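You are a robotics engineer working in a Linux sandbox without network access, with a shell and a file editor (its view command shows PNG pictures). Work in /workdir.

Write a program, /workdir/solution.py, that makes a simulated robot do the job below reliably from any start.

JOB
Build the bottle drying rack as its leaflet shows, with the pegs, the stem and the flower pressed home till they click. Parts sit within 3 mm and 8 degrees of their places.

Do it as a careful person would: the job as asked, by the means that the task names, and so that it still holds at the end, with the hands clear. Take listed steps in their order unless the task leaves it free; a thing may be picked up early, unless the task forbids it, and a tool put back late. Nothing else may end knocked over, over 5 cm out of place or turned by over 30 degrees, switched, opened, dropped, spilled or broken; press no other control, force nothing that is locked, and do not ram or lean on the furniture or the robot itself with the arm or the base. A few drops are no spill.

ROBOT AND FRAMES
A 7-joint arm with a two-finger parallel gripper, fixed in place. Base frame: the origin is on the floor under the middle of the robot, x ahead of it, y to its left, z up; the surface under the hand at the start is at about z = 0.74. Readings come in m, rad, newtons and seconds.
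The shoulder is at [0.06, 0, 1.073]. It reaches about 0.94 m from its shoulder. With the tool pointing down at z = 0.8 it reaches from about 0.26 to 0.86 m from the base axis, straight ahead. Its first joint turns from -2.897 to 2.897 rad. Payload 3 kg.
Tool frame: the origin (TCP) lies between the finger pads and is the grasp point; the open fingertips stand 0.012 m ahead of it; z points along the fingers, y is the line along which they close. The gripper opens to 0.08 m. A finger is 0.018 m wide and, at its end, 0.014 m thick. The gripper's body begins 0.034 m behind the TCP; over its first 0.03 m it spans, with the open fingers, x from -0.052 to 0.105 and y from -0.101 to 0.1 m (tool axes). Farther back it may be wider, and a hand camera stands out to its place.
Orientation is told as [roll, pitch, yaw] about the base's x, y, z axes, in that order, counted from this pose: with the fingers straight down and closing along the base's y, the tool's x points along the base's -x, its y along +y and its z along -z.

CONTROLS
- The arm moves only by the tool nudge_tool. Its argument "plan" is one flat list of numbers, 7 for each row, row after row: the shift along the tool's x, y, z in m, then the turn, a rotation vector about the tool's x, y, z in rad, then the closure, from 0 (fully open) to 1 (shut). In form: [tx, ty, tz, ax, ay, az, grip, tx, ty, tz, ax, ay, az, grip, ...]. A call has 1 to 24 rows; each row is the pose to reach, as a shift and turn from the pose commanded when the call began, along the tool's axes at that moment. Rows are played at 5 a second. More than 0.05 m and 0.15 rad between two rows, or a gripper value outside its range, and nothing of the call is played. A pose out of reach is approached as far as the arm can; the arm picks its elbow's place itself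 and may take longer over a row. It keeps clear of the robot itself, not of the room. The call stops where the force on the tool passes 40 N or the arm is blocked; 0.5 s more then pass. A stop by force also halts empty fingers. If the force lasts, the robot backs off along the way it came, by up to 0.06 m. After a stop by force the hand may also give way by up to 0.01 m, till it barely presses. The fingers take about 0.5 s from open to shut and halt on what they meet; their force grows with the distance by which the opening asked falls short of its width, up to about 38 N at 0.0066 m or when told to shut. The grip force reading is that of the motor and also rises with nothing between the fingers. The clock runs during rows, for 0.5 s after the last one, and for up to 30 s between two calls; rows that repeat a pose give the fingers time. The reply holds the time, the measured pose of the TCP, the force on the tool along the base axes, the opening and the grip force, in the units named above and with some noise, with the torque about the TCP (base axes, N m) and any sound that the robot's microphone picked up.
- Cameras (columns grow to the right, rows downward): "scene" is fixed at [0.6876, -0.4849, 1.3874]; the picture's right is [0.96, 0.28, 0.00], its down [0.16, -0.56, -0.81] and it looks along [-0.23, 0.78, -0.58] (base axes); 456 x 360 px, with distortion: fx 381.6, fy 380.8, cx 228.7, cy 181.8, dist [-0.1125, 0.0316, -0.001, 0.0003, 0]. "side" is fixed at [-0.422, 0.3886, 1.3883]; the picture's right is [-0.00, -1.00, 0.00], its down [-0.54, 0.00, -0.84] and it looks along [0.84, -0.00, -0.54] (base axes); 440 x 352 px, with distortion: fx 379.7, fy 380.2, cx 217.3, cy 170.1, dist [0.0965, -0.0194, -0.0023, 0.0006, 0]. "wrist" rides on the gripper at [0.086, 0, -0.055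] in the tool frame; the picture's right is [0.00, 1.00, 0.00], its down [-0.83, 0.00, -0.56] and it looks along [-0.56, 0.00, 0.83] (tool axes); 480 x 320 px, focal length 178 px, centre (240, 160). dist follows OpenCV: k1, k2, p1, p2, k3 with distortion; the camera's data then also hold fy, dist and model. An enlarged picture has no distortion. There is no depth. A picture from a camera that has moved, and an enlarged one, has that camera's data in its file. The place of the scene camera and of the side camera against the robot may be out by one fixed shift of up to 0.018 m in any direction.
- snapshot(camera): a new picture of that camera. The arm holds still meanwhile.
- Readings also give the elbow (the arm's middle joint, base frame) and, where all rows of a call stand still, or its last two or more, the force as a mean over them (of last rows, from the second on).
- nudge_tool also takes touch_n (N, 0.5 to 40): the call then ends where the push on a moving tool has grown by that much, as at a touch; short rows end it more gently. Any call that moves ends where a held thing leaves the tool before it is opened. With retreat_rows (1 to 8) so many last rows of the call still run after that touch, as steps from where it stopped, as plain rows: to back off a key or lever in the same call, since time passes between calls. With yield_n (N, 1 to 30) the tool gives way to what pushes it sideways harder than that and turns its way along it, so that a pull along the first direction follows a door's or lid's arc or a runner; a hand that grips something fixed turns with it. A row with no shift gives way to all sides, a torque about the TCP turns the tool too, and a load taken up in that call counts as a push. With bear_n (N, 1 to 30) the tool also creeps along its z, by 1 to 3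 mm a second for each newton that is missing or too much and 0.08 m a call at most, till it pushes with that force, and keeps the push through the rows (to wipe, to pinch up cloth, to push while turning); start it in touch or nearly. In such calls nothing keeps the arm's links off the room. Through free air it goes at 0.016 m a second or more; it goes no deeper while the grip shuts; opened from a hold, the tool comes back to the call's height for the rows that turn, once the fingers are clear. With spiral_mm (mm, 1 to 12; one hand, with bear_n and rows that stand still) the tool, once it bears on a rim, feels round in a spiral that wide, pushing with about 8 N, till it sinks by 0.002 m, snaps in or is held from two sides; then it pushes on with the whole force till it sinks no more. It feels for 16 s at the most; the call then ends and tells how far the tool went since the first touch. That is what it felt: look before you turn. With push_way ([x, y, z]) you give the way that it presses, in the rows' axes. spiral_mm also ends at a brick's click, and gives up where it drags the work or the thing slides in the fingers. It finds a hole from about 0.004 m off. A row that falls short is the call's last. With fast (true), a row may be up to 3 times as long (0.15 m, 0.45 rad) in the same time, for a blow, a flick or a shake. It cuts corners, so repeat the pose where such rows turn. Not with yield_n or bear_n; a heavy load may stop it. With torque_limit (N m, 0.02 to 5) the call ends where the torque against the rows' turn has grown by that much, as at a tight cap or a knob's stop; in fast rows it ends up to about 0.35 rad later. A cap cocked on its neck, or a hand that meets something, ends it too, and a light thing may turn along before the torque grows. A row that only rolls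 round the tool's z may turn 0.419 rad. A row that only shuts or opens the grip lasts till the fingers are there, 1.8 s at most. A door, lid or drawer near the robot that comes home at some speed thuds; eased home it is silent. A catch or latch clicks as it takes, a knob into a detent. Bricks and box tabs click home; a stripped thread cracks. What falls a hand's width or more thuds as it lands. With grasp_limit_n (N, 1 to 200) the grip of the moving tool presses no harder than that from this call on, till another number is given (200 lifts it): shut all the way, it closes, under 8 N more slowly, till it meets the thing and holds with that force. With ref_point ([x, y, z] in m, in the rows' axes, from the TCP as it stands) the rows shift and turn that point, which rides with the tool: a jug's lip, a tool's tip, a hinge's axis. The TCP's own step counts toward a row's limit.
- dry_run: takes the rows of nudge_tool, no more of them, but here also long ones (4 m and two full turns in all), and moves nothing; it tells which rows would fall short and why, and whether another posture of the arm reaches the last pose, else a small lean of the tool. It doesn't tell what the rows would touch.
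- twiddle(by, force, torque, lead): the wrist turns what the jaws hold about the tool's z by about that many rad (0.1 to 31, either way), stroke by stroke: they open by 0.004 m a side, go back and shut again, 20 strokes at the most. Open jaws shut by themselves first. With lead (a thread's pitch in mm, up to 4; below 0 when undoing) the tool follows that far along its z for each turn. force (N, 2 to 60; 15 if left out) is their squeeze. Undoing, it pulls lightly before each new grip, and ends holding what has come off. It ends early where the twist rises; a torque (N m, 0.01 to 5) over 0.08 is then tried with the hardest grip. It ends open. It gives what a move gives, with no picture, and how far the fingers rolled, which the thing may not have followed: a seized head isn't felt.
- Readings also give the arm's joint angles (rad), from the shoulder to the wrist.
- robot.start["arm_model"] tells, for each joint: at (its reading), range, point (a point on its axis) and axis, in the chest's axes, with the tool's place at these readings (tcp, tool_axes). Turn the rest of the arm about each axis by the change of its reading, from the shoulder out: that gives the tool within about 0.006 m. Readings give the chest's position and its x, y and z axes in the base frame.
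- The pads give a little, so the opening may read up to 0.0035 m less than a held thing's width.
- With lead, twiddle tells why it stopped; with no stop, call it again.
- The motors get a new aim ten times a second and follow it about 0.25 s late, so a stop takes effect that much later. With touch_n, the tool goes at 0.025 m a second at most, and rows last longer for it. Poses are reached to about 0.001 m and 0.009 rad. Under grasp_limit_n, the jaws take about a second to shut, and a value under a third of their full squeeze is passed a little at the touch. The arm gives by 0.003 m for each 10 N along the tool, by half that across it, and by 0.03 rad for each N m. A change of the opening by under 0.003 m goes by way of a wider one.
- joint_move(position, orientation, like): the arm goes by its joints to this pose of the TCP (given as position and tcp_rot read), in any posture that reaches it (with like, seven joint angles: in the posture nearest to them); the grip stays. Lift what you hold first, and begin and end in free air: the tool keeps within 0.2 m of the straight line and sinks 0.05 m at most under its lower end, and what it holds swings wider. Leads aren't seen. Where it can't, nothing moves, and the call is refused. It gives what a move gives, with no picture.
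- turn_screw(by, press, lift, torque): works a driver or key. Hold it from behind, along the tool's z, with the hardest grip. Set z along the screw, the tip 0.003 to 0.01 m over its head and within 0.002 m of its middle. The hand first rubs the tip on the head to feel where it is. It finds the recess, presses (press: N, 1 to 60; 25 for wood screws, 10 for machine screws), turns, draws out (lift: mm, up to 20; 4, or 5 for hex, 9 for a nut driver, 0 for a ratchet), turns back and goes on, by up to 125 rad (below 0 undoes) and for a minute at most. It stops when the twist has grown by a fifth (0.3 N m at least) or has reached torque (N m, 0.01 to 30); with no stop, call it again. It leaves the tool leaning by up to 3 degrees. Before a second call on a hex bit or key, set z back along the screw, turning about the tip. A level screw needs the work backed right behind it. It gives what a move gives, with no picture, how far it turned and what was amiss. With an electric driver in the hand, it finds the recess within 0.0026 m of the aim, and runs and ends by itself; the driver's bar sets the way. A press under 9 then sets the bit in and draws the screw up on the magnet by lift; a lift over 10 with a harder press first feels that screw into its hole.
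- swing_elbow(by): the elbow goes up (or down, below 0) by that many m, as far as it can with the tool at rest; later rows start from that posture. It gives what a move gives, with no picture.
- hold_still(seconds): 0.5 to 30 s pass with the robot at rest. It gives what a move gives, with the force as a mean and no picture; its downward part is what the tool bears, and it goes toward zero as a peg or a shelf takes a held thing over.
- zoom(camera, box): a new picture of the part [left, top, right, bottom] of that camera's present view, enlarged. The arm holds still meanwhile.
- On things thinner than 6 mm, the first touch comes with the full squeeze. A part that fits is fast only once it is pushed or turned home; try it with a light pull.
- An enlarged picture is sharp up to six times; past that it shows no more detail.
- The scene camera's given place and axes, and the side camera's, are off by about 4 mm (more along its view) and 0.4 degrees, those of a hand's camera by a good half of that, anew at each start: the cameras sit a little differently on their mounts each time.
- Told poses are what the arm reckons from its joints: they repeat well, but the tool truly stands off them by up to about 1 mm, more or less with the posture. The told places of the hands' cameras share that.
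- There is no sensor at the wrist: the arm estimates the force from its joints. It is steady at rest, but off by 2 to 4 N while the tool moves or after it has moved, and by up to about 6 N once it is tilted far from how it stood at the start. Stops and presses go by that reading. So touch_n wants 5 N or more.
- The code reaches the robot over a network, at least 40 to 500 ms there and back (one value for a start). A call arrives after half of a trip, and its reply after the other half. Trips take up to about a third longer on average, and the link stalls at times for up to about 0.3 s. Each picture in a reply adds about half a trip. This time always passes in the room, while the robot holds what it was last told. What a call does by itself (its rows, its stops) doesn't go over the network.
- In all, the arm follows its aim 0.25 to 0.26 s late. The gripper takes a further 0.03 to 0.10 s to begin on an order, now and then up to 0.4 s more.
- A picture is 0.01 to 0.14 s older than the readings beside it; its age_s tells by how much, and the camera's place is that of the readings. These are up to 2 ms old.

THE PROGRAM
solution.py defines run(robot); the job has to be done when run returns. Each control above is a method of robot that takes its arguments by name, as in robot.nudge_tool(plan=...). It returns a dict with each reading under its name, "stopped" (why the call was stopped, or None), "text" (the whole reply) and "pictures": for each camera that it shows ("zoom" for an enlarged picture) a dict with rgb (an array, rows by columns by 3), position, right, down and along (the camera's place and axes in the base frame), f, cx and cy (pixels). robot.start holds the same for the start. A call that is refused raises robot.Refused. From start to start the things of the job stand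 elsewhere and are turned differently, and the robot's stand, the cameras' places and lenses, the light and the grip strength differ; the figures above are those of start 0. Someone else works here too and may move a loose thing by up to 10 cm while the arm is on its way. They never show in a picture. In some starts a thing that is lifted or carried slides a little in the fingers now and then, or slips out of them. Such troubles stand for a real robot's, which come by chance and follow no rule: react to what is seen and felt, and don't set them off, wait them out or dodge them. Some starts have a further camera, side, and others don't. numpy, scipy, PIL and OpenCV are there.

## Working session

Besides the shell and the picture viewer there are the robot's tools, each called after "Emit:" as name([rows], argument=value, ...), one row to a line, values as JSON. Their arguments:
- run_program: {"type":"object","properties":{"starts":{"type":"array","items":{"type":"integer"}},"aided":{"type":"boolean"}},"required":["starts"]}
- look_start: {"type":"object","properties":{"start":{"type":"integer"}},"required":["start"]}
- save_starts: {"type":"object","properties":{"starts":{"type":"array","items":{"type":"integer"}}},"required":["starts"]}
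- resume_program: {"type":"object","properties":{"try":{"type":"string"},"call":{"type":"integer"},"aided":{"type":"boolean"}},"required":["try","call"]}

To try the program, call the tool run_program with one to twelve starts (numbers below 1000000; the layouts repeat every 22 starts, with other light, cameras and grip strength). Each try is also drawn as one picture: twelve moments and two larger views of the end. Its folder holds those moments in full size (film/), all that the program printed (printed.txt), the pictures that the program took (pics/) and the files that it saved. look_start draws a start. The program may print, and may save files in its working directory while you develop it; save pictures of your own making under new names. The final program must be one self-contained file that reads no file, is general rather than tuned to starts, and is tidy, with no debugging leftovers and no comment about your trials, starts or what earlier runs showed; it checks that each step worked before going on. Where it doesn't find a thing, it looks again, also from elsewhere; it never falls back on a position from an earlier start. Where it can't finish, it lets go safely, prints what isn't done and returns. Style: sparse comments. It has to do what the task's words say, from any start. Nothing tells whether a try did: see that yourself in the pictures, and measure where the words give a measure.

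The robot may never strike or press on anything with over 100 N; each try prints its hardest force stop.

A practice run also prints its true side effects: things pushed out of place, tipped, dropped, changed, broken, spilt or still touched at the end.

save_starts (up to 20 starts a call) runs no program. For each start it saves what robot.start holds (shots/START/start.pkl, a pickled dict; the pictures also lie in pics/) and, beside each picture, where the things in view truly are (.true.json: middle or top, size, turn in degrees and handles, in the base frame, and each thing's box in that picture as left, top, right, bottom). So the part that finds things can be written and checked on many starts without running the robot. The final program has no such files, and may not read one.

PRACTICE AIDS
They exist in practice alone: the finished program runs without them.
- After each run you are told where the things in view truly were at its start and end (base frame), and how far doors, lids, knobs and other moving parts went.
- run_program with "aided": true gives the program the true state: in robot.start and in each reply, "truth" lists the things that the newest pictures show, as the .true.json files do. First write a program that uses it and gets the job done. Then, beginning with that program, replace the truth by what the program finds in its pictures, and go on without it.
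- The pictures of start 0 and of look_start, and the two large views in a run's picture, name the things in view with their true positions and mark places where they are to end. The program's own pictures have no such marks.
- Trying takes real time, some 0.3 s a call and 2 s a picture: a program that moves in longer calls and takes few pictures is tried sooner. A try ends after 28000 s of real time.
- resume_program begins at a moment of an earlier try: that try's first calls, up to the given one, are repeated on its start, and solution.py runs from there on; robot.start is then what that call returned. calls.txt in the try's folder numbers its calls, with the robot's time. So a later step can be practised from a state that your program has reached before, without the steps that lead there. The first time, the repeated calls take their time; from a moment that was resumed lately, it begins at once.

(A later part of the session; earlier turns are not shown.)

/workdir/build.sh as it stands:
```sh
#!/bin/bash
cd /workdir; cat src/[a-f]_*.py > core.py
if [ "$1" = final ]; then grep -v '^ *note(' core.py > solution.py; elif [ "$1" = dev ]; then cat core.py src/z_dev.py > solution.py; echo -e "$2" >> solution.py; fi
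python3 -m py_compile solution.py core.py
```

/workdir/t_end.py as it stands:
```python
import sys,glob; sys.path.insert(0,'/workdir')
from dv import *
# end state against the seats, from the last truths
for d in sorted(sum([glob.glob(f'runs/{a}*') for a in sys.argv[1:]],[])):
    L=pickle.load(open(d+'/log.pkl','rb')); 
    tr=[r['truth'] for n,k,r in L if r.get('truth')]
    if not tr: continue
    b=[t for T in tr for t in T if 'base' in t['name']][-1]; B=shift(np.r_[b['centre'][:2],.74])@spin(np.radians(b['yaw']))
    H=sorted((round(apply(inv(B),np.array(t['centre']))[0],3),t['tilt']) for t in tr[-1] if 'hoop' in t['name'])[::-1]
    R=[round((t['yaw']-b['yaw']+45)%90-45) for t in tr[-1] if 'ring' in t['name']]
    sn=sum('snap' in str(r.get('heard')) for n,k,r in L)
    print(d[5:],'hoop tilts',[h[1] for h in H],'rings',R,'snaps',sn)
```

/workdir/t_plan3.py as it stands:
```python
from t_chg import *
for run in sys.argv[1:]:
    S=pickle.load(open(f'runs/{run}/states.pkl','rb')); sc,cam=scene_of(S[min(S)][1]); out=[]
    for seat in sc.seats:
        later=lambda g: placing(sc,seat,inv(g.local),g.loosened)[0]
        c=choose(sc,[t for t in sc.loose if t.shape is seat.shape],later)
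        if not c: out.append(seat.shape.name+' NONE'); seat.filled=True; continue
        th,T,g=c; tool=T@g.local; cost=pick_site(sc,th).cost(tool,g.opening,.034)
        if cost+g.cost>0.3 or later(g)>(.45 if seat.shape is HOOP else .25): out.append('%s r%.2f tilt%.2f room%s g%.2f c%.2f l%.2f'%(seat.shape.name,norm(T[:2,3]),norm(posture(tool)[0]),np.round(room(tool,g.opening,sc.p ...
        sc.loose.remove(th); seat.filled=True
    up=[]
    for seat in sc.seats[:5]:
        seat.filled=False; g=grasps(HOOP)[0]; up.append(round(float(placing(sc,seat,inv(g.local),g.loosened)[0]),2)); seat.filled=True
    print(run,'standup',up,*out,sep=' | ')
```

```bash
cd /workdir && ./build.sh && ls runs | tail -40 | tr '\n' ' '; time python3 t_plan3.py $(ls runs | grep -E '^(029|028)_')
```

```text
023_start26 024_start23 025_start32 025_start33 025_start34 025_start35 026_start24 026_start29 026_start36 026_start37 026_start38 026_start39 026_start40 026_start41 027_start42 027_start43 027_start46 027_start54 027_start55 027_start56 027_start57 027_start62 028_start68 028_start76 028_start77 028_start78 028_start79 028_start84 028_start86 028_start87 029_start113 029_start88 029_start89 029_start90 029_start92 029_start93 029_start94 029_start98 030_start1 031_start88 028_start68 | standup | [0.66, 0.67, 0.67, 0.67, 0.6] | hoop r0.40 tilt0.06 room[0.013 0.033] g0.00 c0.02 l0.58 | hoop r0.41 tilt0.05 room[0.013 0.034] g0.00 c0.02 l0.58 | hoop r0.43 tilt0.07 room[0.012 0.033] g0.00 c0.03 l0.58 | hoop r0.46 tilt0.08 room[0.084 0.083] g0.00 c0.01 l0.58 | pot r0.85 tilt0.60 room[0.058 0.008] g0.36 c0.63 l0.01 | short peg r0.68 tilt0.16 room[0.049 0.011] g0.03 c0.32 l0.10
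028_start76 | standup | [0.66, 0.67, 0.67, 0.67, 0.59] | hoop r0.51 tilt0.06 room[0.013 0.034] g0.00 c0.04 l0.59 | hoop r0.53 tilt0.06 room[0.013 0.034] g0.00 c0.04 l0.59 | hoop r0.56 tilt0.06 room[0.012 0.033] g0.00 c0.03 l0.59 | hoop r0.59 tilt0.07 room[0.043 0.081] g0.00 c0.02 l0.59 | short peg r0.60 tilt0.15 room[0.045 0.013] g0.03 c0.35 l0.09 | wide ring r0.65 tilt0.01 room[0.097 0.058] g0.00 c0.55 l0.00
028_start77 | standup | [0.66, 0.67, 0.67, 0.67, 0.6] | hoop r0.47 tilt0.05 room[0.013 0.034] g0.00 c0.03 l0.58 | hoop r0.49 tilt0.05 room[0.013 0.034] g0.00 c0.03 l0.58 | hoop r0.52 tilt0.06 room[0.013 0.034] g0.00 c0.03 l0.58 | hoop r0.56 tilt0.07 room[0.05 0.08] g0.00 c0.01 l0.58 | short peg r0.56 tilt0.15 room[0.048 0.011] g0.03 c0.36 l0.10
028_start78 | standup | [0.65, 0.65, 0.65, 0.65, 0.58] | hoop r0.45 tilt0.04 room[0.012 0.033] g0.00 c0.02 l0.58 | hoop r0.47 tilt0.05 room[0.012 0.033] g0.00 c0.03 l0.58 | hoop r0.49 tilt0.05 room[0.012 0.033] g0.00 c0.03 l0.58 | hoop r0.52 tilt0.06 room[0.066 0.077] g0.00 c0.01 l0.58 | short peg r0.66 tilt0.15 room[0.049 0.011] g0.03 c0.32 l0.05
028_start79 | standup | [0.66, 0.67, 0.67, 0.67, 0.6] | hoop r0.41 tilt0.06 room[0.012 0.033] g0.00 c0.03 l0.59 | hoop r0.43 tilt0.04 room[0.012 0.033] g0.00 c0.03 l0.59 | hoop r0.46 tilt0.07 room[0.013 0.034] g0.00 c0.03 l0.59 | hoop r0.48 tilt0.06 room[0.055 0.082] g0.00 c0.01 l0.59 | short peg r0.63 tilt0.15 room[0.05  0.011] g0.03 c0.35 l0.09
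028_start84 | standup | [0.65, 0.65, 0.65, 0.65, 0.58] | hoop r0.49 tilt0.05 room[0.013 0.033] g0.00 c0.02 l0.58 | hoop r0.50 tilt0.05 room[0.012 0.033] g0.00 c0.02 l0.58 | hoop r0.52 tilt0.06 room[0.012 0.033] g0.00 c0.03 l0.58 | hoop r0.54 tilt0.05 room[0.056 0.09 ] g0.00 c0.01 l0.58 | pot r0.92 tilt0.41 room[0.064 0.005] g0.40 c0.89 l0.00 | short peg r0.74 tilt0.16 room[0.052 0.007] g0.03 c0.63 l0.05
028_start86 | standup | [0.65, 0.65, 0.65, 0.65, 0.58] | hoop r0.39 tilt0.16 room[0.013 0.032] g0.03 c0.02 l0.58 | hoop r0.40 tilt0.07 room[0.012 0.034] g0.00 c0.02 l0.58 | hoop r0.41 tilt0.04 room[0.05  0.034] g0.00 c0.02 l0.58 | hoop r0.46 tilt0.09 room[0.083 0.075] g0.00 c0.01 l0.58 | short peg r0.68 tilt0.16 room[0.048 0.011] g0.03 c0.48 l0.05 | narrow ring r0.62 tilt0.32 room[1.    0.039] g0.38 c0.11 l0.01
028_start87 | standup | [0.65, 0.65, 0.65, 0.65, 0.58] | hoop r0.46 tilt0.04 room[0.013 0.033] g0.00 c0.03 l0.58 | hoop r0.49 tilt0.04 room[0.012 0.032] g0.00 c0.03 l0.58 | hoop r0.52 tilt0.05 room[0.012 0.033] g0.00 c0.03 l0.58 | hoop r0.55 tilt0.06 room[1.    0.102] g0.00 c0.01 l0.58 | pot r0.70 tilt0.44 room[0.034 0.026] g0.27 c0.26 l0.00
029_start113 | standup | [0.65, 0.65, 0.65, 0.65, 0.58] | hoop r0.51 tilt0.05 room[0.013 0.033] g0.00 c0.03 l0.58 | hoop r0.53 tilt0.05 room[0.013 0.033] g0.00 c0.03 l0.58 | hoop r0.56 tilt0.06 room[0.012 0.034] g0.00 c0.03 l0.58 | hoop r0.59 tilt0.07 room[0.108 0.074] g0.00 c0.01 l0.58 | wide ring r0.83 tilt0.38 room[0.051 0.026] g0.34 c0.07 l0.01
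029_start88 | standup | [0.66, 0.66, 0.66, 0.66, 0.59] | hoop r0.51 tilt0.06 room[0.012 0.034] g0.00 c0.03 l0.59 | hoop r0.53 tilt0.06 room[0.013 0.034] g0.00 c0.02 l0.59 | hoop r0.54 tilt0.05 room[0.012 0.033] g0.00 c0.03 l0.59 | hoop r0.57 tilt0.07 room[1.  0.1] g0.00 c0.01 l0.59 | short peg r0.70 tilt0.01 room[0.05 0.02] g0.00 c0.37 l0.06 | narrow ring r0.87 tilt0.43 room[1.    0.046] g0.15 c0.41 l0.00
029_start89 | standup | [0.65, 0.65, 0.65, 0.65, 0.58] | hoop r0.51 tilt0.06 room[0.012 0.033] g0.00 c0.03 l0.58 | hoop r0.54 tilt0.06 room[0.012 0.033] g0.00 c0.03 l0.58 | hoop r0.57 tilt0.07 room[0.012 0.034] g0.00 c0.04 l0.58 | hoop r0.61 tilt0.08 room[0.088 0.086] g0.00 c0.02 l0.58 | pot r0.74 tilt0.01 room[0.033 0.018] g0.25 c0.46 l0.00 | short peg r0.59 tilt0.17 room[0.047 0.012] g0.03 c0.31 l0.05
029_start90 | standup | [0.66, 0.67, 0.67, 0.67, 0.6] | hoop r0.40 tilt0.06 room[0.012 0.033] g0.00 c0.02 l0.58 | hoop r0.41 tilt0.05 room[0.013 0.034] g0.00 c0.02 l0.58 | hoop r0.43 tilt0.07 room[0.012 0.033] g0.00 c0.03 l0.58 | hoop r0.46 tilt0.04 room[0.082 0.078] g0.00 c0.01 l0.58 | pot r0.85 tilt0.66 room[0.059 0.013] g0.60 c0.32 l0.01 | short peg r0.68 tilt0.16 room[0.049 0.011] g0.03 c0.37 l0.10
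029_start92 | standup | [0.65, 0.65, 0.65, 0.65, 0.58] | hoop r0.39 tilt0.15 room[0.013 0.032] g0.03 c0.02 l0.58 | hoop r0.40 tilt0.05 room[0.05  0.034] g0.00 c0.02 l0.58 | hoop r0.44 tilt0.08 room[0.012 0.035] g0.00 c0.03 l0.58 | hoop r0.47 tilt0.05 room[1.    0.102] g0.00 c0.01 l0.58 | short peg r0.67 tilt0.15 room[0.047 0.012] g0.03 c0.37 l0.05 | flower r0.35 tilt0.08 room[0.042 0.013] g0.03 c0.50 l0.17
029_start93 | standup | [0.65, 0.65, 0.65, 0.65, 0.58] | hoop r0.48 tilt0.04 room[0.012 0.033] g0.00 c0.03 l0.58 | hoop r0.50 tilt0.05 room[0.012 0.033] g0.00 c0.03 l0.58 | hoop r0.53 tilt0.06 room[0.012 0.034] g0.00 c0.03 l0.58 | hoop r0.56 tilt0.06 room[0.075 0.092] g0.00 c0.01 l0.58 | short peg r0.62 tilt0.15 room[0.045 0.013] g0.03 c0.32 l0.05 | sleeve r0.86 tilt0.57 room[0.075 0.018] g0.26 c0.25 l0.00
029_start94 | standup | [0.65, 0.65, 0.65, 0.65, 0.58] | hoop r0.58 tilt0.07 room[0.012 0.033] g0.00 c0.03 l0.58 | hoop r0.60 tilt0.08 room[0.012 0.034] g0.00 c0.03 l0.58 | hoop r0.63 tilt0.06 room[0.012 0.032] g0.00 c0.03 l0.58 | hoop r0.66 tilt0.09 room[0.054 0.08 ] g0.00 c0.01 l0.58 | pot r0.74 tilt0.35 room[0.035 0.025] g0.21 c0.13 l0.00
029_start98 | standup | [0.66, 0.67, 0.67, 0.67, 0.59] | hoop r0.50 tilt0.05 room[0.013 0.034] g0.00 c0.03 l0.59 | hoop r0.53 tilt0.05 room[0.012 0.033] g0.00 c0.03 l0.59 | hoop r0.56 tilt0.07 room[0.012 0.034] g0.00 c0.03 l0.59 | hoop r0.59 tilt0.08 room[0.044 0.082] g0.00 c0.01 l0.59 | short peg r0.60 tilt0.15 room[0.052 0.007] g0.03 c0.50 l0.09
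real	3m44.119s
user	3m43.166s
sys	0m0.113s
```

```bash
cd /workdir && ./build.sh dev "MAXSET=12; MAXT=1600"
```

```text
(no output)
```

Emit:
run_program(starts=[96,97,112,106,114,95,102,103], aided=true)

```text
start 96: the program ran to its end; ended at 659 s after 391 calls; force stops 0; side effects: none; picture: runs/032_start96/film.png
truly, at the start (base frame, m): drying rack base middle [0.476, 0.391, 0.756], turned -45.0 degrees; plate hoop middle [0.09, 0.591, 0.782], turned -45.0 degrees; plate hoop middle [0.122, 0.559, 0.782], turned -45.0 degrees; plate hoop middle [0.154, 0.528, 0.782], turned -45.0 degrees; plate hoop middle [0.185, 0.496, 0.782], turned -45.0 degrees; plate hoop middle [0.217, 0.464, 0.782], turned -45.0 degrees; wide branch ring middle [0.315, 0.597, 0.761], turned 59.0 degrees; narrow branch ring middle [0.288, 0.323, 0.757], turned -17.0 degrees; spacer sleeve middle [0.281, 0.755, 0.764], turned 91.0 degrees; spoon pot middle [0.791, 0.197, 0.784], turned -104.0 degrees; short bottle peg middle [0.556, 0.112, 0.788], turned -43.0 degrees; short bottle peg middle [0.673, 0.003, 0.788], turned -43.0 degrees; short bottle peg middle [0.683, 0.13, 0.788], turned -43.0 degrees; tall bottle peg middle [0.614, 0.058, 0.811], turned -43.0 degrees; tall bottle peg middle [0.625, 0.185, 0.811], turned -43.0 degrees; tall bottle peg middle [0.741, 0.075, 0.811], turned -43.0 degrees
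truly, at the end (base frame, m): drying rack base middle [0.476, 0.391, 0.756], turned -45.0 degrees; plate hoop middle [0.347, 0.453, 0.797], turned 136.0 degrees; plate hoop middle [0.368, 0.432, 0.797], turned 136.0 degrees; plate hoop middle [0.389, 0.41, 0.797], turned 136.0 degrees; plate hoop middle [0.41, 0.388, 0.797], turned -44.0 degrees; plate hoop middle [0.431, 0.367, 0.797], turned -44.0 degrees; wide branch ring middle [0.438, 0.502, 0.862], turned -45.0 degrees; narrow branch ring middle [0.438, 0.502, 0.928], turned -45.0 degrees; spacer sleeve middle [0.438, 0.502, 0.891], turned 99.0 degrees; spoon pot middle [0.504, 0.44, 0.799], turned -138.0 degrees; short bottle peg middle [0.476, 0.299, 0.803], turned 53.0 degrees; short bottle peg middle [0.568, 0.391, 0.803], turned 154.0 degrees; short bottle peg middle [0.522, 0.345, 0.803], turned -87.0 degrees; tall bottle peg middle [0.568, 0.299, 0.826], turned -48.0 degrees; tall bottle peg middle [0.522, 0.253, 0.826], turned -57.0 degrees; tall bottle peg middle [0.614, 0.345, 0.826], turned 23.0 degrees
#391 built
#391 calls 392 real 1161 s sim 658.7 {'nudge_tool': 966, 'snapshot': 47, 'zoom': 57, 'joint_move': 7}

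start 97: the program ran to its end; ended at 977 s after 548 calls; force stops 0; side effects: none; picture: runs/032_start97/film.png
truly, at the start (base frame, m): drying rack base middle [0.471, 0.401, 0.756], turned -46.0 degrees; plate hoop middle [0.088, 0.588, 0.782], turned -45.0 degrees; plate hoop middle [0.12, 0.556, 0.782], turned -45.0 degrees; plate hoop middle [0.152, 0.524, 0.782], turned -45.0 degrees; plate hoop middle [0.184, 0.492, 0.782], turned -45.0 degrees; plate hoop middle [0.216, 0.46, 0.782], turned -45.0 degrees; wide branch ring middle [0.175, 0.628, 0.761], turned -137.0 degrees; narrow branch ring middle [0.247, 0.565, 0.761], turned -173.0 degrees; spacer sleeve middle [0.115, 0.753, 0.76], turned -125.0 degrees; spoon pot middle [0.76, 0.157, 0.784], turned 93.0 degrees; short bottle peg middle [0.55, 0.113, 0.788], turned -47.0 degrees; short bottle peg middle [0.658, -0.005, 0.788], turned -47.0 degrees; short bottle peg middle [0.677, 0.121, 0.788], turned -47.0 degrees; tall bottle peg middle [0.604, 0.054, 0.811], turned -47.0 degrees; tall bottle peg middle [0.623, 0.18, 0.811], turned -47.0 degrees; tall bottle peg middle [0.731, 0.062, 0.811], turned -47.0 degrees
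truly, at the end (base frame, m): drying rack base middle [0.471, 0.401, 0.756], turned -46.0 degrees; plate hoop middle [0.342, 0.465, 0.797], turned 135.0 degrees; plate hoop middle [0.363, 0.443, 0.797], turned -45.0 degrees; plate hoop middle [0.384, 0.422, 0.797], turned -45.0 degrees; plate hoop middle [0.405, 0.399, 0.797], turned -45.0 degrees; plate hoop middle [0.426, 0.378, 0.797], turned -45.0 degrees; wide branch ring middle [0.435, 0.513, 0.862], turned 134.0 degrees; narrow branch ring middle [0.435, 0.513, 0.928], turned 134.0 degrees; spacer sleeve middle [0.435, 0.513, 0.891], turned 160.0 degrees; spoon pot middle [0.499, 0.45, 0.799], turned 57.0 degrees; short bottle peg middle [0.516, 0.355, 0.803], turned -163.0 degrees; short bottle peg middle [0.563, 0.4, 0.803], turned 146.0 degrees; short bottle peg middle [0.469, 0.309, 0.803], turned -44.0 degrees; tall bottle peg middle [0.561, 0.308, 0.826], turned -64.0 degrees; tall bottle peg middle [0.515, 0.263, 0.826], turned -44.0 degrees; tall bottle peg middle [0.608, 0.353, 0.826], turned 6.0 degrees
#367 flower: stopped in row 14: the held thing left the tool; the commanded pose is now the measured one
#409 flower: a flower had to be laid down elsewhere
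#548 built
#548 calls 549 real 1627 s sim 976.9 {'nudge_tool': 1323, 'snapshot': 69, 'zoom': 88, 'joint_move': 4}

start 112: the program ran to its end; ended at 753 s after 394 calls; force stops 0; side effects: none; picture: runs/032_start112/film.png
truly, at the start (base frame, m): drying rack base middle [0.193, -0.504, 0.756], turned -42.0 degrees; plate hoop middle [0.446, -0.088, 0.782], turned -135.0 degrees; plate hoop middle [0.414, -0.12, 0.782], turned -135.0 degrees; plate hoop middle [0.383, -0.152, 0.782], turned -135.0 degrees; plate hoop middle [0.351, -0.184, 0.782], turned -135.0 degrees; plate hoop middle [0.319, -0.216, 0.782], turned -135.0 degrees; wide branch ring middle [0.553, -0.181, 0.761], turned 33.0 degrees; narrow branch ring middle [0.598, -0.28, 0.761], turned 166.0 degrees; spacer sleeve middle [0.559, -0.058, 0.76], turned 18.0 degrees; spoon pot middle [0.002, -0.851, 0.784], turned 48.0 degrees; short bottle peg middle [-0.021, -0.554, 0.788], turned -137.0 degrees; short bottle peg middle [-0.138, -0.662, 0.788], turned -137.0 degrees; short bottle peg middle [-0.012, -0.681, 0.788], turned -137.0 degrees; tall bottle peg middle [-0.08, -0.608, 0.811], turned -137.0 degrees; tall bottle peg middle [0.047, -0.627, 0.811], turned -137.0 degrees; tall bottle peg middle [-0.07, -0.736, 0.811], turned -137.0 degrees
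truly, at the end (base frame, m): drying rack base middle [0.193, -0.504, 0.756], turned -42.0 degrees; plate hoop middle [0.062, -0.449, 0.797], turned 138.0 degrees; plate hoop middle [0.083, -0.469, 0.797], turned 138.0 degrees; plate hoop middle [0.105, -0.489, 0.797], turned 139.0 degrees; plate hoop middle [0.127, -0.509, 0.797], turned 139.0 degrees; plate hoop middle [0.15, -0.53, 0.797], turned 138.0 degrees; wide branch ring middle [0.15, -0.395, 0.862], turned 47.0 degrees; narrow branch ring middle [0.15, -0.395, 0.928], turned 137.0 degrees; spacer sleeve middle [0.151, -0.395, 0.891], turned -97.0 degrees; spoon pot middle [0.219, -0.453, 0.799], turned -25.0 degrees; short bottle peg middle [0.197, -0.596, 0.803], turned -111.0 degrees; short bottle peg middle [0.285, -0.501, 0.803], turned -102.0 degrees; short bottle peg middle [0.241, -0.548, 0.803], turned 128.0 degrees; tall bottle peg middle [0.333, -0.544, 0.826], turned -141.0 degrees; tall bottle peg middle [0.289, -0.592, 0.826], turned 179.0 degrees; tall bottle peg middle [0.245, -0.64, 0.826], turned -82.0 degrees
#394 built
#394 calls 395 real 1277 s sim 752.8 {'nudge_tool': 1060, 'snapshot': 62, 'joint_move': 11, 'zoom': 67}

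start 106: the program ran to its end; ended at 643 s after 385 calls; force stops 0; side effects: none; picture: runs/032_start106/film.png
truly, at the start (base frame, m): drying rack base middle [0.58, -0.149, 0.756], turned -88.0 degrees; plate hoop middle [0.478, 0.253, 0.782], turned -90.0 degrees; plate hoop middle [0.478, 0.208, 0.782], turned -90.0 degrees; plate hoop middle [0.478, 0.163, 0.782], turned -90.0 degrees; plate hoop middle [0.478, 0.118, 0.782], turned -90.0 degrees; plate hoop middle [0.478, 0.073, 0.782], turned -90.0 degrees; wide branch ring middle [0.803, 0.222, 0.757], turned -153.0 degrees; narrow branch ring middle [0.802, 0.103, 0.757], turned 117.0 degrees; spacer sleeve middle [0.554, 0.086, 0.764], turned -133.0 degrees; spoon pot middle [0.768, -0.5, 0.78], turned -103.0 degrees; short bottle peg middle [0.465, -0.419, 0.788], turned -89.0 degrees; short bottle peg middle [0.467, -0.579, 0.788], turned -89.0 degrees; short bottle peg middle [0.566, -0.498, 0.788], turned -89.0 degrees; tall bottle peg middle [0.466, -0.499, 0.811], turned -89.0 degrees; tall bottle peg middle [0.565, -0.418, 0.811], turned -89.0 degrees; tall bottle peg middle [0.567, -0.578, 0.811], turned -89.0 degrees
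truly, at the end (base frame, m): drying rack base middle [0.58, -0.149, 0.756], turned -88.0 degrees; plate hoop middle [0.528, -0.015, 0.797], turned -88.0 degrees; plate hoop middle [0.529, -0.045, 0.797], turned -87.0 degrees; plate hoop middle [0.53, -0.075, 0.797], turned -87.0 degrees; plate hoop middle [0.531, -0.106, 0.797], turned -88.0 degrees; plate hoop middle [0.531, -0.135, 0.797], turned -88.0 degrees; wide branch ring middle [0.629, -0.042, 0.862], turned -179.0 degrees; narrow branch ring middle [0.629, -0.042, 0.928], turned -179.0 degrees; spacer sleeve middle [0.629, -0.043, 0.891], turned -78.0 degrees; spoon pot middle [0.635, -0.132, 0.799], turned 102.0 degrees; short bottle peg middle [0.517, -0.216, 0.803], turned 17.0 degrees; short bottle peg middle [0.647, -0.212, 0.803], turned 106.0 degrees; short bottle peg middle [0.582, -0.214, 0.803], turned -134.0 degrees; tall bottle peg middle [0.584, -0.279, 0.826], turned -63.0 degrees; tall bottle peg middle [0.519, -0.28, 0.826], turned -104.0 degrees; tall bottle peg middle [0.65, -0.278, 0.826], turned 137.0 degrees
#385 built
#385 calls 386 real 1128 s sim 643.1 {'nudge_tool': 940, 'snapshot': 46, 'zoom': 57, 'joint_move': 6}

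start 114: the program ran to its end; ended at 650 s after 388 calls; force stops 0; side effects: none; picture: runs/032_start114/film.png
truly, at the start (base frame, m): drying rack base middle [0.508, -0.161, 0.756], turned -86.0 degrees; plate hoop middle [0.371, 0.285, 0.782], turned -90.0 degrees; plate hoop middle [0.371, 0.24, 0.782], turned -90.0 degrees; plate hoop middle [0.371, 0.195, 0.782], turned -90.0 degrees; plate hoop middle [0.371, 0.15, 0.782], turned -90.0 degrees; plate hoop middle [0.37, 0.105, 0.782], turned -90.0 degrees; wide branch ring middle [0.697, 0.185, 0.757], turned 0.0 degrees; narrow branch ring middle [0.333, -0.167, 0.757], turned -3.0 degrees; spacer sleeve middle [0.513, 0.259, 0.764], turned -134.0 degrees; spoon pot middle [0.704, -0.487, 0.78], turned -110.0 degrees; short bottle peg middle [0.368, -0.405, 0.788], turned -90.0 degrees; short bottle peg middle [0.368, -0.565, 0.788], turned -90.0 degrees; short bottle peg middle [0.468, -0.485, 0.788], turned -90.0 degrees; tall bottle peg middle [0.368, -0.485, 0.811], turned -90.0 degrees; tall bottle peg middle [0.468, -0.405, 0.811], turned -90.0 degrees; tall bottle peg middle [0.468, -0.565, 0.811], turned -90.0 degrees
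truly, at the end (base frame, m): drying rack base middle [0.508, -0.161, 0.756], turned -86.0 degrees; plate hoop middle [0.45, -0.03, 0.797], turned -84.0 degrees; plate hoop middle [0.452, -0.06, 0.797], turned -84.0 degrees; plate hoop middle [0.459, -0.15, 0.797], turned -85.0 degrees; plate hoop middle [0.454, -0.09, 0.797], turned -84.0 degrees; plate hoop middle [0.457, -0.12, 0.797], turned -84.0 degrees; wide branch ring middle [0.552, -0.052, 0.862], turned 94.0 degrees; narrow branch ring middle [0.551, -0.052, 0.928], turned 4.0 degrees; spacer sleeve middle [0.551, -0.052, 0.891], turned -173.0 degrees; spoon pot middle [0.561, -0.141, 0.799], turned 102.0 degrees; short bottle peg middle [0.448, -0.231, 0.803], turned 12.0 degrees; short bottle peg middle [0.578, -0.22, 0.803], turned 102.0 degrees; short bottle peg middle [0.513, -0.226, 0.803], turned -129.0 degrees; tall bottle peg middle [0.518, -0.29, 0.826], turned -29.0 degrees; tall bottle peg middle [0.583, -0.285, 0.826], turned -169.0 degrees; tall bottle peg middle [0.453, -0.295, 0.826], turned -48.0 degrees
#388 built
#388 calls 389 real 1136 s sim 650.0 {'nudge_tool': 942, 'snapshot': 48, 'zoom': 58, 'joint_move': 6}

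start 95: the program ran to its end; ended at 1279 s after 556 calls; force stops 0; side effects: none; picture: runs/032_start95/film.png
truly, at the start (base frame, m): drying rack base middle [0.49, 0.403, 0.756], turned -125.0 degrees; plate hoop middle [0.113, 0.623, 0.782], turned -45.0 degrees; plate hoop middle [0.145, 0.591, 0.782], turned -45.0 degrees; plate hoop middle [0.177, 0.559, 0.782], turned -45.0 degrees; plate hoop middle [0.209, 0.528, 0.782], turned -45.0 degrees; plate hoop middle [0.241, 0.496, 0.782], turned -45.0 degrees; wide branch ring middle [0.415, 0.735, 0.757], turned 164.0 degrees; narrow branch ring middle [0.244, 0.778, 0.761], turned -59.0 degrees; spacer sleeve middle [0.282, 0.728, 0.764], turned 7.0 degrees; spoon pot middle [0.857, 0.307, 0.78], turned -135.0 degrees; short bottle peg middle [0.571, 0.138, 0.788], turned -46.0 degrees; short bottle peg middle [0.684, 0.024, 0.788], turned -46.0 degrees; short bottle peg middle [0.699, 0.151, 0.788], turned -46.0 degrees; tall bottle peg middle [0.627, 0.081, 0.811], turned -46.0 degrees; tall bottle peg middle [0.643, 0.208, 0.811], turned -46.0 degrees; tall bottle peg middle [0.755, 0.094, 0.811], turned -46.0 degrees
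truly, at the end (base frame, m): drying rack base middle [0.49, 0.403, 0.756], turned -126.0 degrees; plate hoop middle [0.529, 0.54, 0.797], turned 55.0 degrees; plate hoop middle [0.512, 0.516, 0.797], turned 55.0 degrees; plate hoop middle [0.495, 0.492, 0.797], turned 55.0 degrees; plate hoop middle [0.477, 0.467, 0.797], turned 55.0 degrees; plate hoop middle [0.46, 0.443, 0.797], turned 55.0 degrees; wide branch ring middle [0.593, 0.458, 0.862], turned 145.0 degrees; narrow branch ring middle [0.594, 0.457, 0.928], turned -36.0 degrees; spacer sleeve middle [0.593, 0.458, 0.891], turned -56.0 degrees; spoon pot middle [0.543, 0.382, 0.799], turned -111.0 degrees; short bottle peg middle [0.399, 0.387, 0.803], turned 10.0 degrees; short bottle peg middle [0.505, 0.312, 0.803], turned 60.0 degrees; short bottle peg middle [0.452, 0.35, 0.805], turned -140.0 degrees; tall bottle peg middle [0.414, 0.297, 0.826], turned 59.0 degrees; tall bottle peg middle [0.361, 0.335, 0.826], turned -31.0 degrees; tall bottle peg middle [0.467, 0.259, 0.826], turned -12.0 degrees
#289 stem: stopped in row 10: the held thing left the tool; the commanded pose is now the measured one
#335 stem: a stem had to be laid down elsewhere
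#556 built
#556 calls 557 real 2101 s sim 1277.9 {'nudge_tool': 1708, 'snapshot': 80, 'zoom': 102, 'joint_move': 6}

start 102: the program ran to its end; ended at 1023 s after 475 calls; force stops 0; side effects: none; picture: runs/032_start102/film.png
truly, at the start (base frame, m): drying rack base middle [0.465, 0.311, 0.756], turned 125.0 degrees; plate hoop middle [0.124, 0.552, 0.782], turned -45.0 degrees; plate hoop middle [0.155, 0.52, 0.782], turned -45.0 degrees; plate hoop middle [0.187, 0.489, 0.782], turned -45.0 degrees; plate hoop middle [0.219, 0.457, 0.782], turned -45.0 degrees; plate hoop middle [0.251, 0.425, 0.782], turned -45.0 degrees; wide branch ring middle [0.242, 0.669, 0.761], turned 145.0 degrees; narrow branch ring middle [0.318, 0.554, 0.761], turned -98.0 degrees; spacer sleeve middle [0.069, 0.624, 0.76], turned -168.0 degrees; spoon pot middle [0.814, 0.074, 0.784], turned -128.0 degrees; short bottle peg middle [0.583, 0.071, 0.788], turned -44.0 degrees; short bottle peg middle [0.699, -0.04, 0.788], turned -44.0 degrees; short bottle peg middle [0.71, 0.087, 0.788], turned -44.0 degrees; tall bottle peg middle [0.641, 0.016, 0.811], turned -44.0 degrees; tall bottle peg middle [0.653, 0.143, 0.811], turned -44.0 degrees; tall bottle peg middle [0.768, 0.032, 0.811], turned -44.0 degrees
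truly, at the end (base frame, m): drying rack base middle [0.465, 0.311, 0.756], turned 125.0 degrees; plate hoop middle [0.581, 0.228, 0.797], turned -55.0 degrees; plate hoop middle [0.564, 0.252, 0.797], turned -54.0 degrees; plate hoop middle [0.547, 0.276, 0.797], turned -54.0 degrees; plate hoop middle [0.53, 0.301, 0.797], turned 126.0 degrees; plate hoop middle [0.512, 0.327, 0.797], turned -55.0 degrees; wide branch ring middle [0.482, 0.195, 0.862], turned 35.0 degrees; narrow branch ring middle [0.482, 0.195, 0.928], turned -145.0 degrees; spacer sleeve middle [0.482, 0.195, 0.891], turned 97.0 degrees; spoon pot middle [0.428, 0.267, 0.799], turned 88.0 degrees; short bottle peg middle [0.482, 0.401, 0.803], turned 58.0 degrees; short bottle peg middle [0.375, 0.328, 0.803], turned -44.0 degrees; short bottle peg middle [0.428, 0.365, 0.803], turned -94.0 degrees; tall bottle peg middle [0.391, 0.418, 0.826], turned 17.0 degrees; tall bottle peg middle [0.444, 0.455, 0.827], turned -23.0 degrees; tall bottle peg middle [0.337, 0.381, 0.826], turned 56.0 degrees
#180 pot: the pot is not where it was
#475 built
#475 calls 476 real 1657 s sim 1022.1 {'nudge_tool': 1324, 'snapshot': 70, 'zoom': 96, 'joint_move': 5}

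start 103: the program ran to its end; ended at 669 s after 387 calls; force stops 0; side effects: none; picture: runs/032_start103/film.png
truly, at the start (base frame, m): drying rack base middle [0.443, 0.285, 0.756], turned -52.0 degrees; plate hoop middle [0.088, 0.517, 0.782], turned -45.0 degrees; plate hoop middle [0.12, 0.485, 0.782], turned -45.0 degrees; plate hoop middle [0.152, 0.453, 0.782], turned -45.0 degrees; plate hoop middle [0.184, 0.421, 0.782], turned -45.0 degrees; plate hoop middle [0.216, 0.39, 0.782], turned -45.0 degrees; wide branch ring middle [0.046, 0.618, 0.757], turned 134.0 degrees; narrow branch ring middle [0.283, 0.445, 0.761], turned 23.0 degrees; spacer sleeve middle [0.279, 0.583, 0.764], turned -29.0 degrees; spoon pot middle [0.805, 0.074, 0.784], turned -3.0 degrees; short bottle peg middle [0.557, 0.046, 0.788], turned -44.0 degrees; short bottle peg middle [0.671, -0.066, 0.788], turned -44.0 degrees; short bottle peg middle [0.684, 0.061, 0.788], turned -44.0 degrees; tall bottle peg middle [0.614, -0.01, 0.811], turned -44.0 degrees; tall bottle peg middle [0.627, 0.117, 0.811], turned -44.0 degrees; tall bottle peg middle [0.741, 0.005, 0.811], turned -44.0 degrees
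truly, at the end (base frame, m): drying rack base middle [0.443, 0.285, 0.756], turned -52.0 degrees; plate hoop middle [0.322, 0.362, 0.797], turned -51.0 degrees; plate hoop middle [0.34, 0.338, 0.797], turned -51.0 degrees; plate hoop middle [0.359, 0.315, 0.797], turned -51.0 degrees; plate hoop middle [0.377, 0.291, 0.797], turned -51.0 degrees; plate hoop middle [0.395, 0.267, 0.797], turned -51.0 degrees; wide branch ring middle [0.42, 0.4, 0.862], turned 37.0 degrees; narrow branch ring middle [0.419, 0.4, 0.928], turned -52.0 degrees; spacer sleeve middle [0.419, 0.4, 0.891], turned -36.0 degrees; spoon pot middle [0.477, 0.33, 0.799], turned 132.0 degrees; short bottle peg middle [0.431, 0.194, 0.803], turned 51.0 degrees; short bottle peg middle [0.534, 0.274, 0.803], turned 138.0 degrees; short bottle peg middle [0.483, 0.234, 0.803], turned -90.0 degrees; tall bottle peg middle [0.523, 0.182, 0.826], turned -49.0 degrees; tall bottle peg middle [0.471, 0.143, 0.826], turned -60.0 degrees; tall bottle peg middle [0.574, 0.222, 0.826], turned -10.0 degrees
#387 built
#387 calls 388 real 1164 s sim 669.3 {'nudge_tool': 950, 'snapshot': 50, 'zoom': 64, 'joint_move': 3}
```

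```bash
cd /workdir && python3 t_end.py 032 && for s in 97 95 102; do echo == $s; grep -v 'fit[0-9]\|STATE\|entered\|touch |' runs/032_start$s/detail.txt | cut -c1-200 | tail -45; done
```

```text
032_start102 hoop tilts [2, 0, 0, 0, 2] rings [0, 0] snaps 8
032_start103 hoop tilts [0, 1, 0, 0, 0] rings [-1, 0] snaps 8
032_start106 hoop tilts [1, 1, 0, 1, 1] rings [-1, -1] snaps 8
032_start112 hoop tilts [1, 0, 0, 1, 2] rings [-1, -1] snaps 8
032_start114 hoop tilts [1, 0, 0, 0, 0] rings [0, 0] snaps 8
032_start95 hoop tilts [0, 1, 0, 0, 1] rings [1, 0] snaps 8
032_start96 hoop tilts [0, 1, 0, 0, 0] rings [0, 0] snaps 8
032_start97 hoop tilts [2, 1, 1, 0, 1] rings [0, 0] snaps 8
== 97
#357 flower at [0.3135 0.6913 0.7435] lean 3 wrist -0.88 tilt 0.05 stretch 0.668 room [0.0585 0.0431] grasp [0.    0.    0.016] 0.00 later 0.04 0.1s
#367      t=618.9 nudge_tool stopped in row 14: the held thing left the tool; the commanded pose is now the measured on | heard thud [0.4357, 0.5133, 1.0049] [0.2, -1.3, 1.7] 0.0
#367 flower: stopped in row 14: the held thing left the tool; the commanded pose is now the measured one
#396    examined flower [0.4028 0.5791 0.7518] 0.77 (array([0.4072, 0.57  , 0.7657]), 144)
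#396 flower at [0.4072 0.57   0.7657] lean 144 wrist 0.51 tilt 1.00 stretch 0.675 room [0.0082 0.0087] grasp [0.    0.    0.003] 0.20 later 3.73 5.4s
#409 flower: a flower had to be laid down elsewhere
#440    examined flower [0.2027 0.5641 0.764 ] 0.74 (array([0.1982, 0.56  , 0.7535]), 68)
#440 flower at [0.1982 0.56   0.7535] lean 68 wrist -1.01 tilt 0.48 stretch 0.607 room [0.1148 0.0169] grasp [0.    0.    0.017] 0.24 later 0.12 1.1s
#448      t=806.1 nudge_tool stopped in row 3: touch; the commanded pose now lies on the row's line, as far along as th | heard None [0.199, 0.5759, 0.7695] [-1.3, -2.2, 3.4] 0.0502
#456      t=819.8 nudge_tool stopped in row 9: touch; the commanded pose now lies on the row's line, as far along as th | heard snap [0.4306, 0.5059, 0.9582] [0.7, -2.7, 2.8] 0.0395
#457      t=821.6 nudge_tool stopped in row 5: touch; the commanded pose now lies on the row's line, as far along as th | heard None [0.4306, 0.5058, 0.9582] [0.8, -0.7, 1.3] 0.0395
#457    after 0.0008 [0.8, -0.7, 1.3]
#466    inspected hoop 0.74 [-0.1  0.1 -0.3  0.1 -0.5  1.1]
#466    inspected hoop 0.73 [-1.5  0.1 -0.2  0.2  8.3  0.1]
#466    inspected hoop 0.72 [-0.2 -0.  -0.3  0.3 -0.7  1.2]
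#466    inspected hoop 0.72 [-0.3  0.  -0.3  0.4  0.1  1.3]
#466    inspected hoop 0.74 [-0.1 -0.1 -0.5  0.2 -0.5  1.2]
#466    inspected pot 0.83 [-0.1 -0.8 -0.6  0.   0.1  0. ]
#474    inspected wide ring 0.8 [-0.1  0.8  0.7  0.3  0.1  0.2]
#474    inspected narrow ring 0.8 [0.5 0.3 0.8 0.3 0.1 0. ]
#484    inspected hoop 0.75 [-1.2  0.3 -0.4 -0.   8.2  0. ]
#493    inspected hoop 0.77 [-0.9 -0.2 -1.1  0.5  2.2  0.8]
#498    inspected hoop 0.81 [-0.6 -0.2 -1.2  0.4  1.4  1.1]
#500    inspected hoop 0.77 [-0.5 -0.1 -0.8  0.7  1.4  1.1]
#507    inspected hoop 0.78 [-1.4  0.  -0.5 -0.1  8.3  0.1]
#507    inspected hoop 0.73 [-0.2  0.  -0.4  0.2  1.3  1. ]
#507    inspected hoop 0.73 [ 0.1 -0.2 -0.5 -0.  -1.   1.3]
#507    inspected hoop 0.73 [-0.2  0.1 -0.4  0.3 -0.   1.3]
#507    inspected hoop 0.73 [ 0.1 -0.  -0.6  0.1 -0.8  1.1]
#507    inspected pot 0.81 [ 0.1 -0.7 -0.8 -0.   0.1  0. ]
#515    inspected wide ring 0.81 [-0.1  1.   0.8  0.3  0.1  0.1]
#515    inspected narrow ring 0.77 [0.5 0.5 0.9 0.3 0.1 0. ]
#524    inspected hoop 0.76 [-1.2  0.1 -0.4  0.   8.2  0. ]
#531    inspected hoop 0.8 [-0.7 -0.2 -1.4  0.5  1.6  0.8]
#533    inspected hoop 0.76 [-0.9 -0.2 -0.4  0.9  1.7  0.9]
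#540    inspected hoop 0.75 [-0.2  0.2 -0.4  0.1  1.6  0.8]
#540    inspected hoop 0.73 [-0.3  0.  -0.4  0.2  1.4  1. ]
#540    inspected hoop 0.71 [-0.3  0.  -0.4  0.2 -0.7  1.1]
#540    inspected hoop 0.72 [-0.4  0.1 -0.4  0.4  0.1  1.3]
#540    inspected hoop 0.74 [-0.1  0.  -0.5  0.2 -0.6  1.1]
#540    inspected pot 0.81 [ 0.1 -0.7 -0.8 -0.   0.1 -0. ]
#548    inspected wide ring 0.81 [0.  0.7 1.1 0.2 0.  0.2]
#548    inspected narrow ring 0.77 [0.6 0.1 1.1 0.2 0.1 0. ]
#548 built
#548 calls 549 real 1627 s sim 976.9 {'nudge_tool': 1323, 'snapshot': 69, 'zoom': 88, 'joint_move': 4}
== 95
#380      t=857.9 nudge_tool stopped in row 5: touch; the commanded pose now lies on the row's line, as far along as th | heard None [0.5953, 0.448, 0.9568] [0.3, 0.4, 0.9] 0.0109
#381    spiral 0.012 False
#386      t=881.8 nudge_tool stopped in row 6: touch; the commanded pose now lies on the row's line, as far along as th | heard None [0.5958, 0.448, 0.9552] [-1.1, 0.8, -0.4] 0.0105
#387    spiral 0.0099 False
#392      t=905.5 nudge_tool stopped in row 5: touch; the commanded pose now lies on the row's line, as far along as th | heard None [0.5972, 0.4461, 0.9539] [0.2, 0.6, 0.4] 0.0105
#393    spiral 0.0093 False
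#398      t=929.2 nudge_tool stopped in row 6: touch; the commanded pose now lies on the row's line, as far along as th | heard None [0.5967, 0.4494, 0.9521] [-1.5, 1.7, 1.0] 0.0105
#399    spiral 0.0096 False
#404      t=954.0 nudge_tool stopped in row 10: touch; the commanded pose now lies on the row's line, as far along as t | heard snap [0.5964, 0.4461, 0.9387] [-1.4, 4.0, 0.2] 0.0105
#405      t=956.1 nudge_tool stopped in row 5: touch; the commanded pose now lies on the row's line, as far along as th | heard None [0.5963, 0.4461, 0.9386] [0.4, 5.5, 0.0] 0.0105
#405    after -0.0001 [0.4, 5.5, 0.0]
#407 wide ring at [0.4128 0.7346 0.7397] lean 2 wrist -1.00 tilt 0.30 stretch 0.684 room [0.0422 0.0362] grasp [0.    0.    0.032] 0.25 later 0.00 0.3s
#426    inspected wide ring 0.84 [ 0.  -0.1  0.6  0.1  0.1  0.3]
#426 sleeve at [0.2802 0.7284 0.7442] lean 1 wrist -0.15 tilt 0.01 stretch 0.681 room [0.0152 0.0363] grasp [0.    0.    0.034] 0.00 later 0.00 0.2s
#445    inspected sleeve 0.79 [-0.2 -0.4  1.3 -0.  -0.4  0. ]
#445 narrow ring at [0.2416 0.7806 0.7421] lean 4 wrist -1.32 tilt 0.19 stretch 0.685 room [1.     0.0492] grasp [0.    0.    0.029] 0.03 later 0.00 0.1s
#465    inspected narrow ring 0.82 [-0.2  0.7  0.5  0.   0.1 -0.5]
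#465 flower at [0.371  0.8228 0.7412] lean 0 wrist 1.96 tilt 0.80 stretch 0.713 room [1.     0.0085] grasp [0.    0.    0.016] 0.46 later 0.16 0.1s
#481      t=1115.1 nudge_tool stopped in row 10: touch; the commanded pose now lies on the row's line, as far along as t | heard snap [0.5897, 0.4583, 0.9535] [-1.1, -0.5, -0.9] 0.0394
#482      t=1117.4 nudge_tool stopped in row 5: touch; the commanded pose now lies on the row's line, as far along as th | heard None [0.5897, 0.4583, 0.9535] [-1.9, -0.5, 0.2] 0.0394
#482    after -0.001 [-1.9, -0.5, 0.2]
#492    inspected hoop 0.76 [-0.1  0.1  0.2 -0.  -0.1  1.2]
#492    inspected hoop 0.77 [-0.1  0.1  0.3  0.  -0.6  1.2]
#492    inspected hoop 0.77 [-0.2 -0.1 -0.  -0.1 -0.1  1.3]
#492    inspected hoop 0.77 [-1.  -1.3 -0.1 -1.2  7.8  0.5]
#492    inspected hoop 0.83 [ 0.9 -0.3  0.1 -0.  -7.7  0.2]
#492    inspected pot 0.82 [ 0.5  0.3 -0.5 -0.1  0.  -0. ]
#500    inspected wide ring 0.77 [0.  0.3 0.8 0.3 0.  0.7]
#500    inspected narrow ring 0.75 [ 0.5  0.7  1.   0.   0.1 -0.1]
#510    inspected hoop 0.78 [-1.6  0.   0.4  0.6  8.5  0.3]
#520    inspected hoop 0.77 [ 0.4 -0.2 -0.7  0.2  0.9  1.1]
#522    inspected hoop 0.82 [-0.3 -0.3 -0.1  0.4  1.1  1.5]
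#531    inspected hoop 0.79 [ 0.8 -0.6 -0.4 -0.1 -8.   0.3]
#539    inspected hoop 0.76 [ 0.  -0.2 -0.6 -0.1  1.3  1.4]
#541    inspected hoop 0.81 [-0.3 -0.2 -0.6  0.2  1.4  1.4]
#548    inspected hoop 0.76 [-0.1  0.3  1.2 -0.2 -0.   1.2]
#548    inspected hoop 0.76 [-0.2  0.2  1.1  0.  -0.4  1.2]
#548    inspected hoop 0.77 [-0.4  0.1  0.7 -0.1  0.2  1.4]
#548    inspected hoop 0.77 [-0.3 -0.2  0.5 -0.3  0.9  1.3]
#548    inspected hoop 0.82 [-0.6 -0.2  0.6  0.   1.2  1.3]
#548    inspected pot 0.79 [ 0.5  0.5 -0.3  0.   0.2 -0. ]
#556    inspected wide ring 0.74 [ 0.   0.4  1.4 -0.1  0.2  0.5]
#556    inspected narrow ring 0.66 [ 0.7  0.9  1.8 -0.2  0.  -0.1]
#556 built
#556 calls 557 real 2101 s sim 1277.9 {'nudge_tool': 1708, 'snapshot': 80, 'zoom': 102, 'joint_move': 6}
== 102
#272 short peg at [0.7127 0.0861 0.7443] lean 1 wrist 0.71 tilt 0.02 stretch 0.569 room [0.0433 0.0195] grasp [0.    0.    0.065] 0.00 later 0.05 2.3s
#287      t=640.3 nudge_tool stopped in row 9: touch; the commanded pose now lies on the row's line, as far along as th | heard None [0.4278, 0.3654, 0.8279] [-1.0, 1.3, -3.7] 0.0114
#288      t=642.3 nudge_tool  | heard snap [0.4281, 0.3656, 0.825] [-5.6, -3.0, 13.8] 0.0114
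#288    pressed 0.0004 True [-5.6, -3.0, 13.8]
#291 short peg at [ 0.7007 -0.0408  0.7454] lean 1 wrist -1.01 tilt 0.16 stretch 0.527 room [0.0497 0.0113] grasp [0.    0.    0.065] 0.03 later 0.04 1.9s
#306      t=679.2 nudge_tool stopped in row 9: touch; the commanded pose now lies on the row's line, as far along as th | heard None [0.3761, 0.3276, 0.8291] [-2.4, -0.4, -0.9] 0.0114
#307      t=681.1 nudge_tool stopped in row 5: touch; the commanded pose now lies on the row's line, as far along as th | heard snap [0.3765, 0.3282, 0.8255] [-1.8, 0.0, 2.2] 0.0114
#307    pressed 0.0007 True [-1.8, 0.0, 2.2]
#308      t=683.0 nudge_tool stopped in row 5: touch; the commanded pose now lies on the row's line, as far along as th | heard None [0.3762, 0.3281, 0.8254] [-1.3, 0.9, 0.3] 0.0114
#308    after 0.0006 [-1.3, 0.9, 0.3]
#310 tall peg at [0.6544 0.1422 0.7442] lean 0 wrist -0.44 tilt 0.00 stretch 0.524 room [0.0754 0.0527] grasp [0.   0.   0.11] 0.00 later 0.00 0.4s
#325      t=716.7 nudge_tool stopped in row 10: touch; the commanded pose now lies on the row's line, as far along as t | heard snap [0.4439, 0.4556, 0.8705] [-3.4, -0.8, -2.6] 0.0114
#326    after 0.0009 [-3.4, -0.9, 5.4]
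#328 tall peg at [0.6422 0.0154 0.7446] lean 0 wrist -0.75 tilt 0.01 stretch 0.495 room [1.     0.1451] grasp [0.   0.   0.11] 0.00 later 0.03 0.7s
#342      t=750.5 nudge_tool stopped in row 10: touch; the commanded pose now lies on the row's line, as far along as t | heard None [0.3907, 0.4189, 0.8753] [-2.1, -0.6, -1.6] 0.0112
#343      t=752.4 nudge_tool  | heard snap [0.3912, 0.4198, 0.8723] [-3.6, -2.3, 11.3] 0.0114
#343    pressed -0.0008 True [-3.6, -2.3, 11.3]
#346 tall peg at [0.7692 0.0314 0.7457] lean 0 wrist -1.47 tilt 0.00 stretch 0.622 room [0.1355 0.0827] grasp [0.   0.   0.11] 0.00 later 0.03 0.4s
#361      t=789.2 nudge_tool stopped in row 11: touch; the commanded pose now lies on the row's line, as far along as t | heard snap [0.3378, 0.3832, 0.8719] [-2.4, -0.1, 1.0] 0.0114
#362      t=791.2 nudge_tool stopped in row 5: touch; the commanded pose now lies on the row's line, as far along as th | heard None [0.3378, 0.3831, 0.8719] [-2.6, 0.5, -0.2] 0.0114
#362    after -0.0002 [-2.6, 0.5, -0.2]
#364 stem at [0.7458 0.2075 0.7453] lean 0 wrist -0.84 tilt 0.00 stretch 0.630 room [1.   0.21] grasp [0.    0.    0.174] 0.00 later 0.00 0.2s
#378      t=821.4 nudge_tool stopped in row 10: touch; the commanded pose now lies on the row's line, as far along as t | heard snap [0.4824, 0.1958, 0.9353] [-1.8, -0.4, 0.4] 0.0112
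#379      t=823.3 nudge_tool stopped in row 5: touch; the commanded pose now lies on the row's line, as far along as th | heard None [0.4824, 0.196, 0.9353] [-2.3, -0.2, -0.1] 0.0112
#379    after 0.0004 [-2.3, -0.2, -0.1]
#381 wide ring at [0.2423 0.6698 0.7427] lean 1 wrist 0.44 tilt 0.01 stretch 0.612 room [0.0853 0.0403] grasp [0.    0.    0.029] 0.00 later 0.00 0.1s
#401    inspected wide ring 0.83 [-0.1 -0.2 -0.2 -0.1 -0.   0.2]
#401 sleeve at [0.07   0.6234 0.7402] lean 1 wrist -0.19 tilt 0.14 stretch 0.523 room [1.     0.0574] grasp [0.    0.    0.034] 0.03 later 0.00 0.3s
#421    inspected sleeve 0.7 [-0.4  0.   0.7 -1.   0.2 -0. ]
#421 narrow ring at [0.3188 0.5544 0.7434] lean 0 wrist -0.49 tilt 0.00 stretch 0.532 room [0.0472 0.0516] grasp [0.    0.    0.029] 0.00 later 0.00 0.1s
#439    inspected narrow ring 0.75 [-0.  -0.2 -0.1 -0.   0.1 -0.4]
#439 flower at [0.3845 0.619  0.7431] lean 3 wrist 2.18 tilt 0.12 stretch 0.602 room [0.0416 0.037 ] grasp [0.    0.    0.016] 0.03 later 0.07 0.2s
#458      t=987.4 nudge_tool stopped in row 10: touch; the commanded pose now lies on the row's line, as far along as t | heard snap [0.4805, 0.1963, 0.954] [-3.6, 1.4, 1.7] 0.0392
#459      t=989.5 nudge_tool stopped in row 5: touch; the commanded pose now lies on the row's line, as far along as th | heard None [0.4808, 0.1961, 0.954] [-3.9, 3.2, 0.5] 0.0392
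#459    after -0.0008 [-3.9, 3.2, 0.5]
#468    inspected hoop 0.75 [ 0.1 -0.  -0.9  0.3  2.   0.6]
#468    inspected hoop 0.75 [-0.5  0.2 -0.9  0.2  0.3  1.1]
#468    inspected hoop 0.75 [-0.6 -0.  -0.9  0.1  0.1  1.2]
#468    inspected hoop 0.73 [-0.3 -0.  -0.7 -0.1  0.   1.1]
#468    inspected hoop 0.75 [-0.2  0.  -0.8  0.2  2.   0.2]
#468    inspected pot 0.81 [ 0.5  0.4 -1.2  0.3  0.2  0. ]
#475    inspected wide ring 0.81 [-0.  -0.2  0.7 -0.   0.2  0.8]
#475    inspected narrow ring 0.78 [ 0.3 -0.   0.7  0.1  0.2  0.2]
#475 built
#475 calls 476 real 1657 s sim 1022.1 {'nudge_tool': 1324, 'snapshot': 70, 'zoom': 96, 'joint_move': 5}
```

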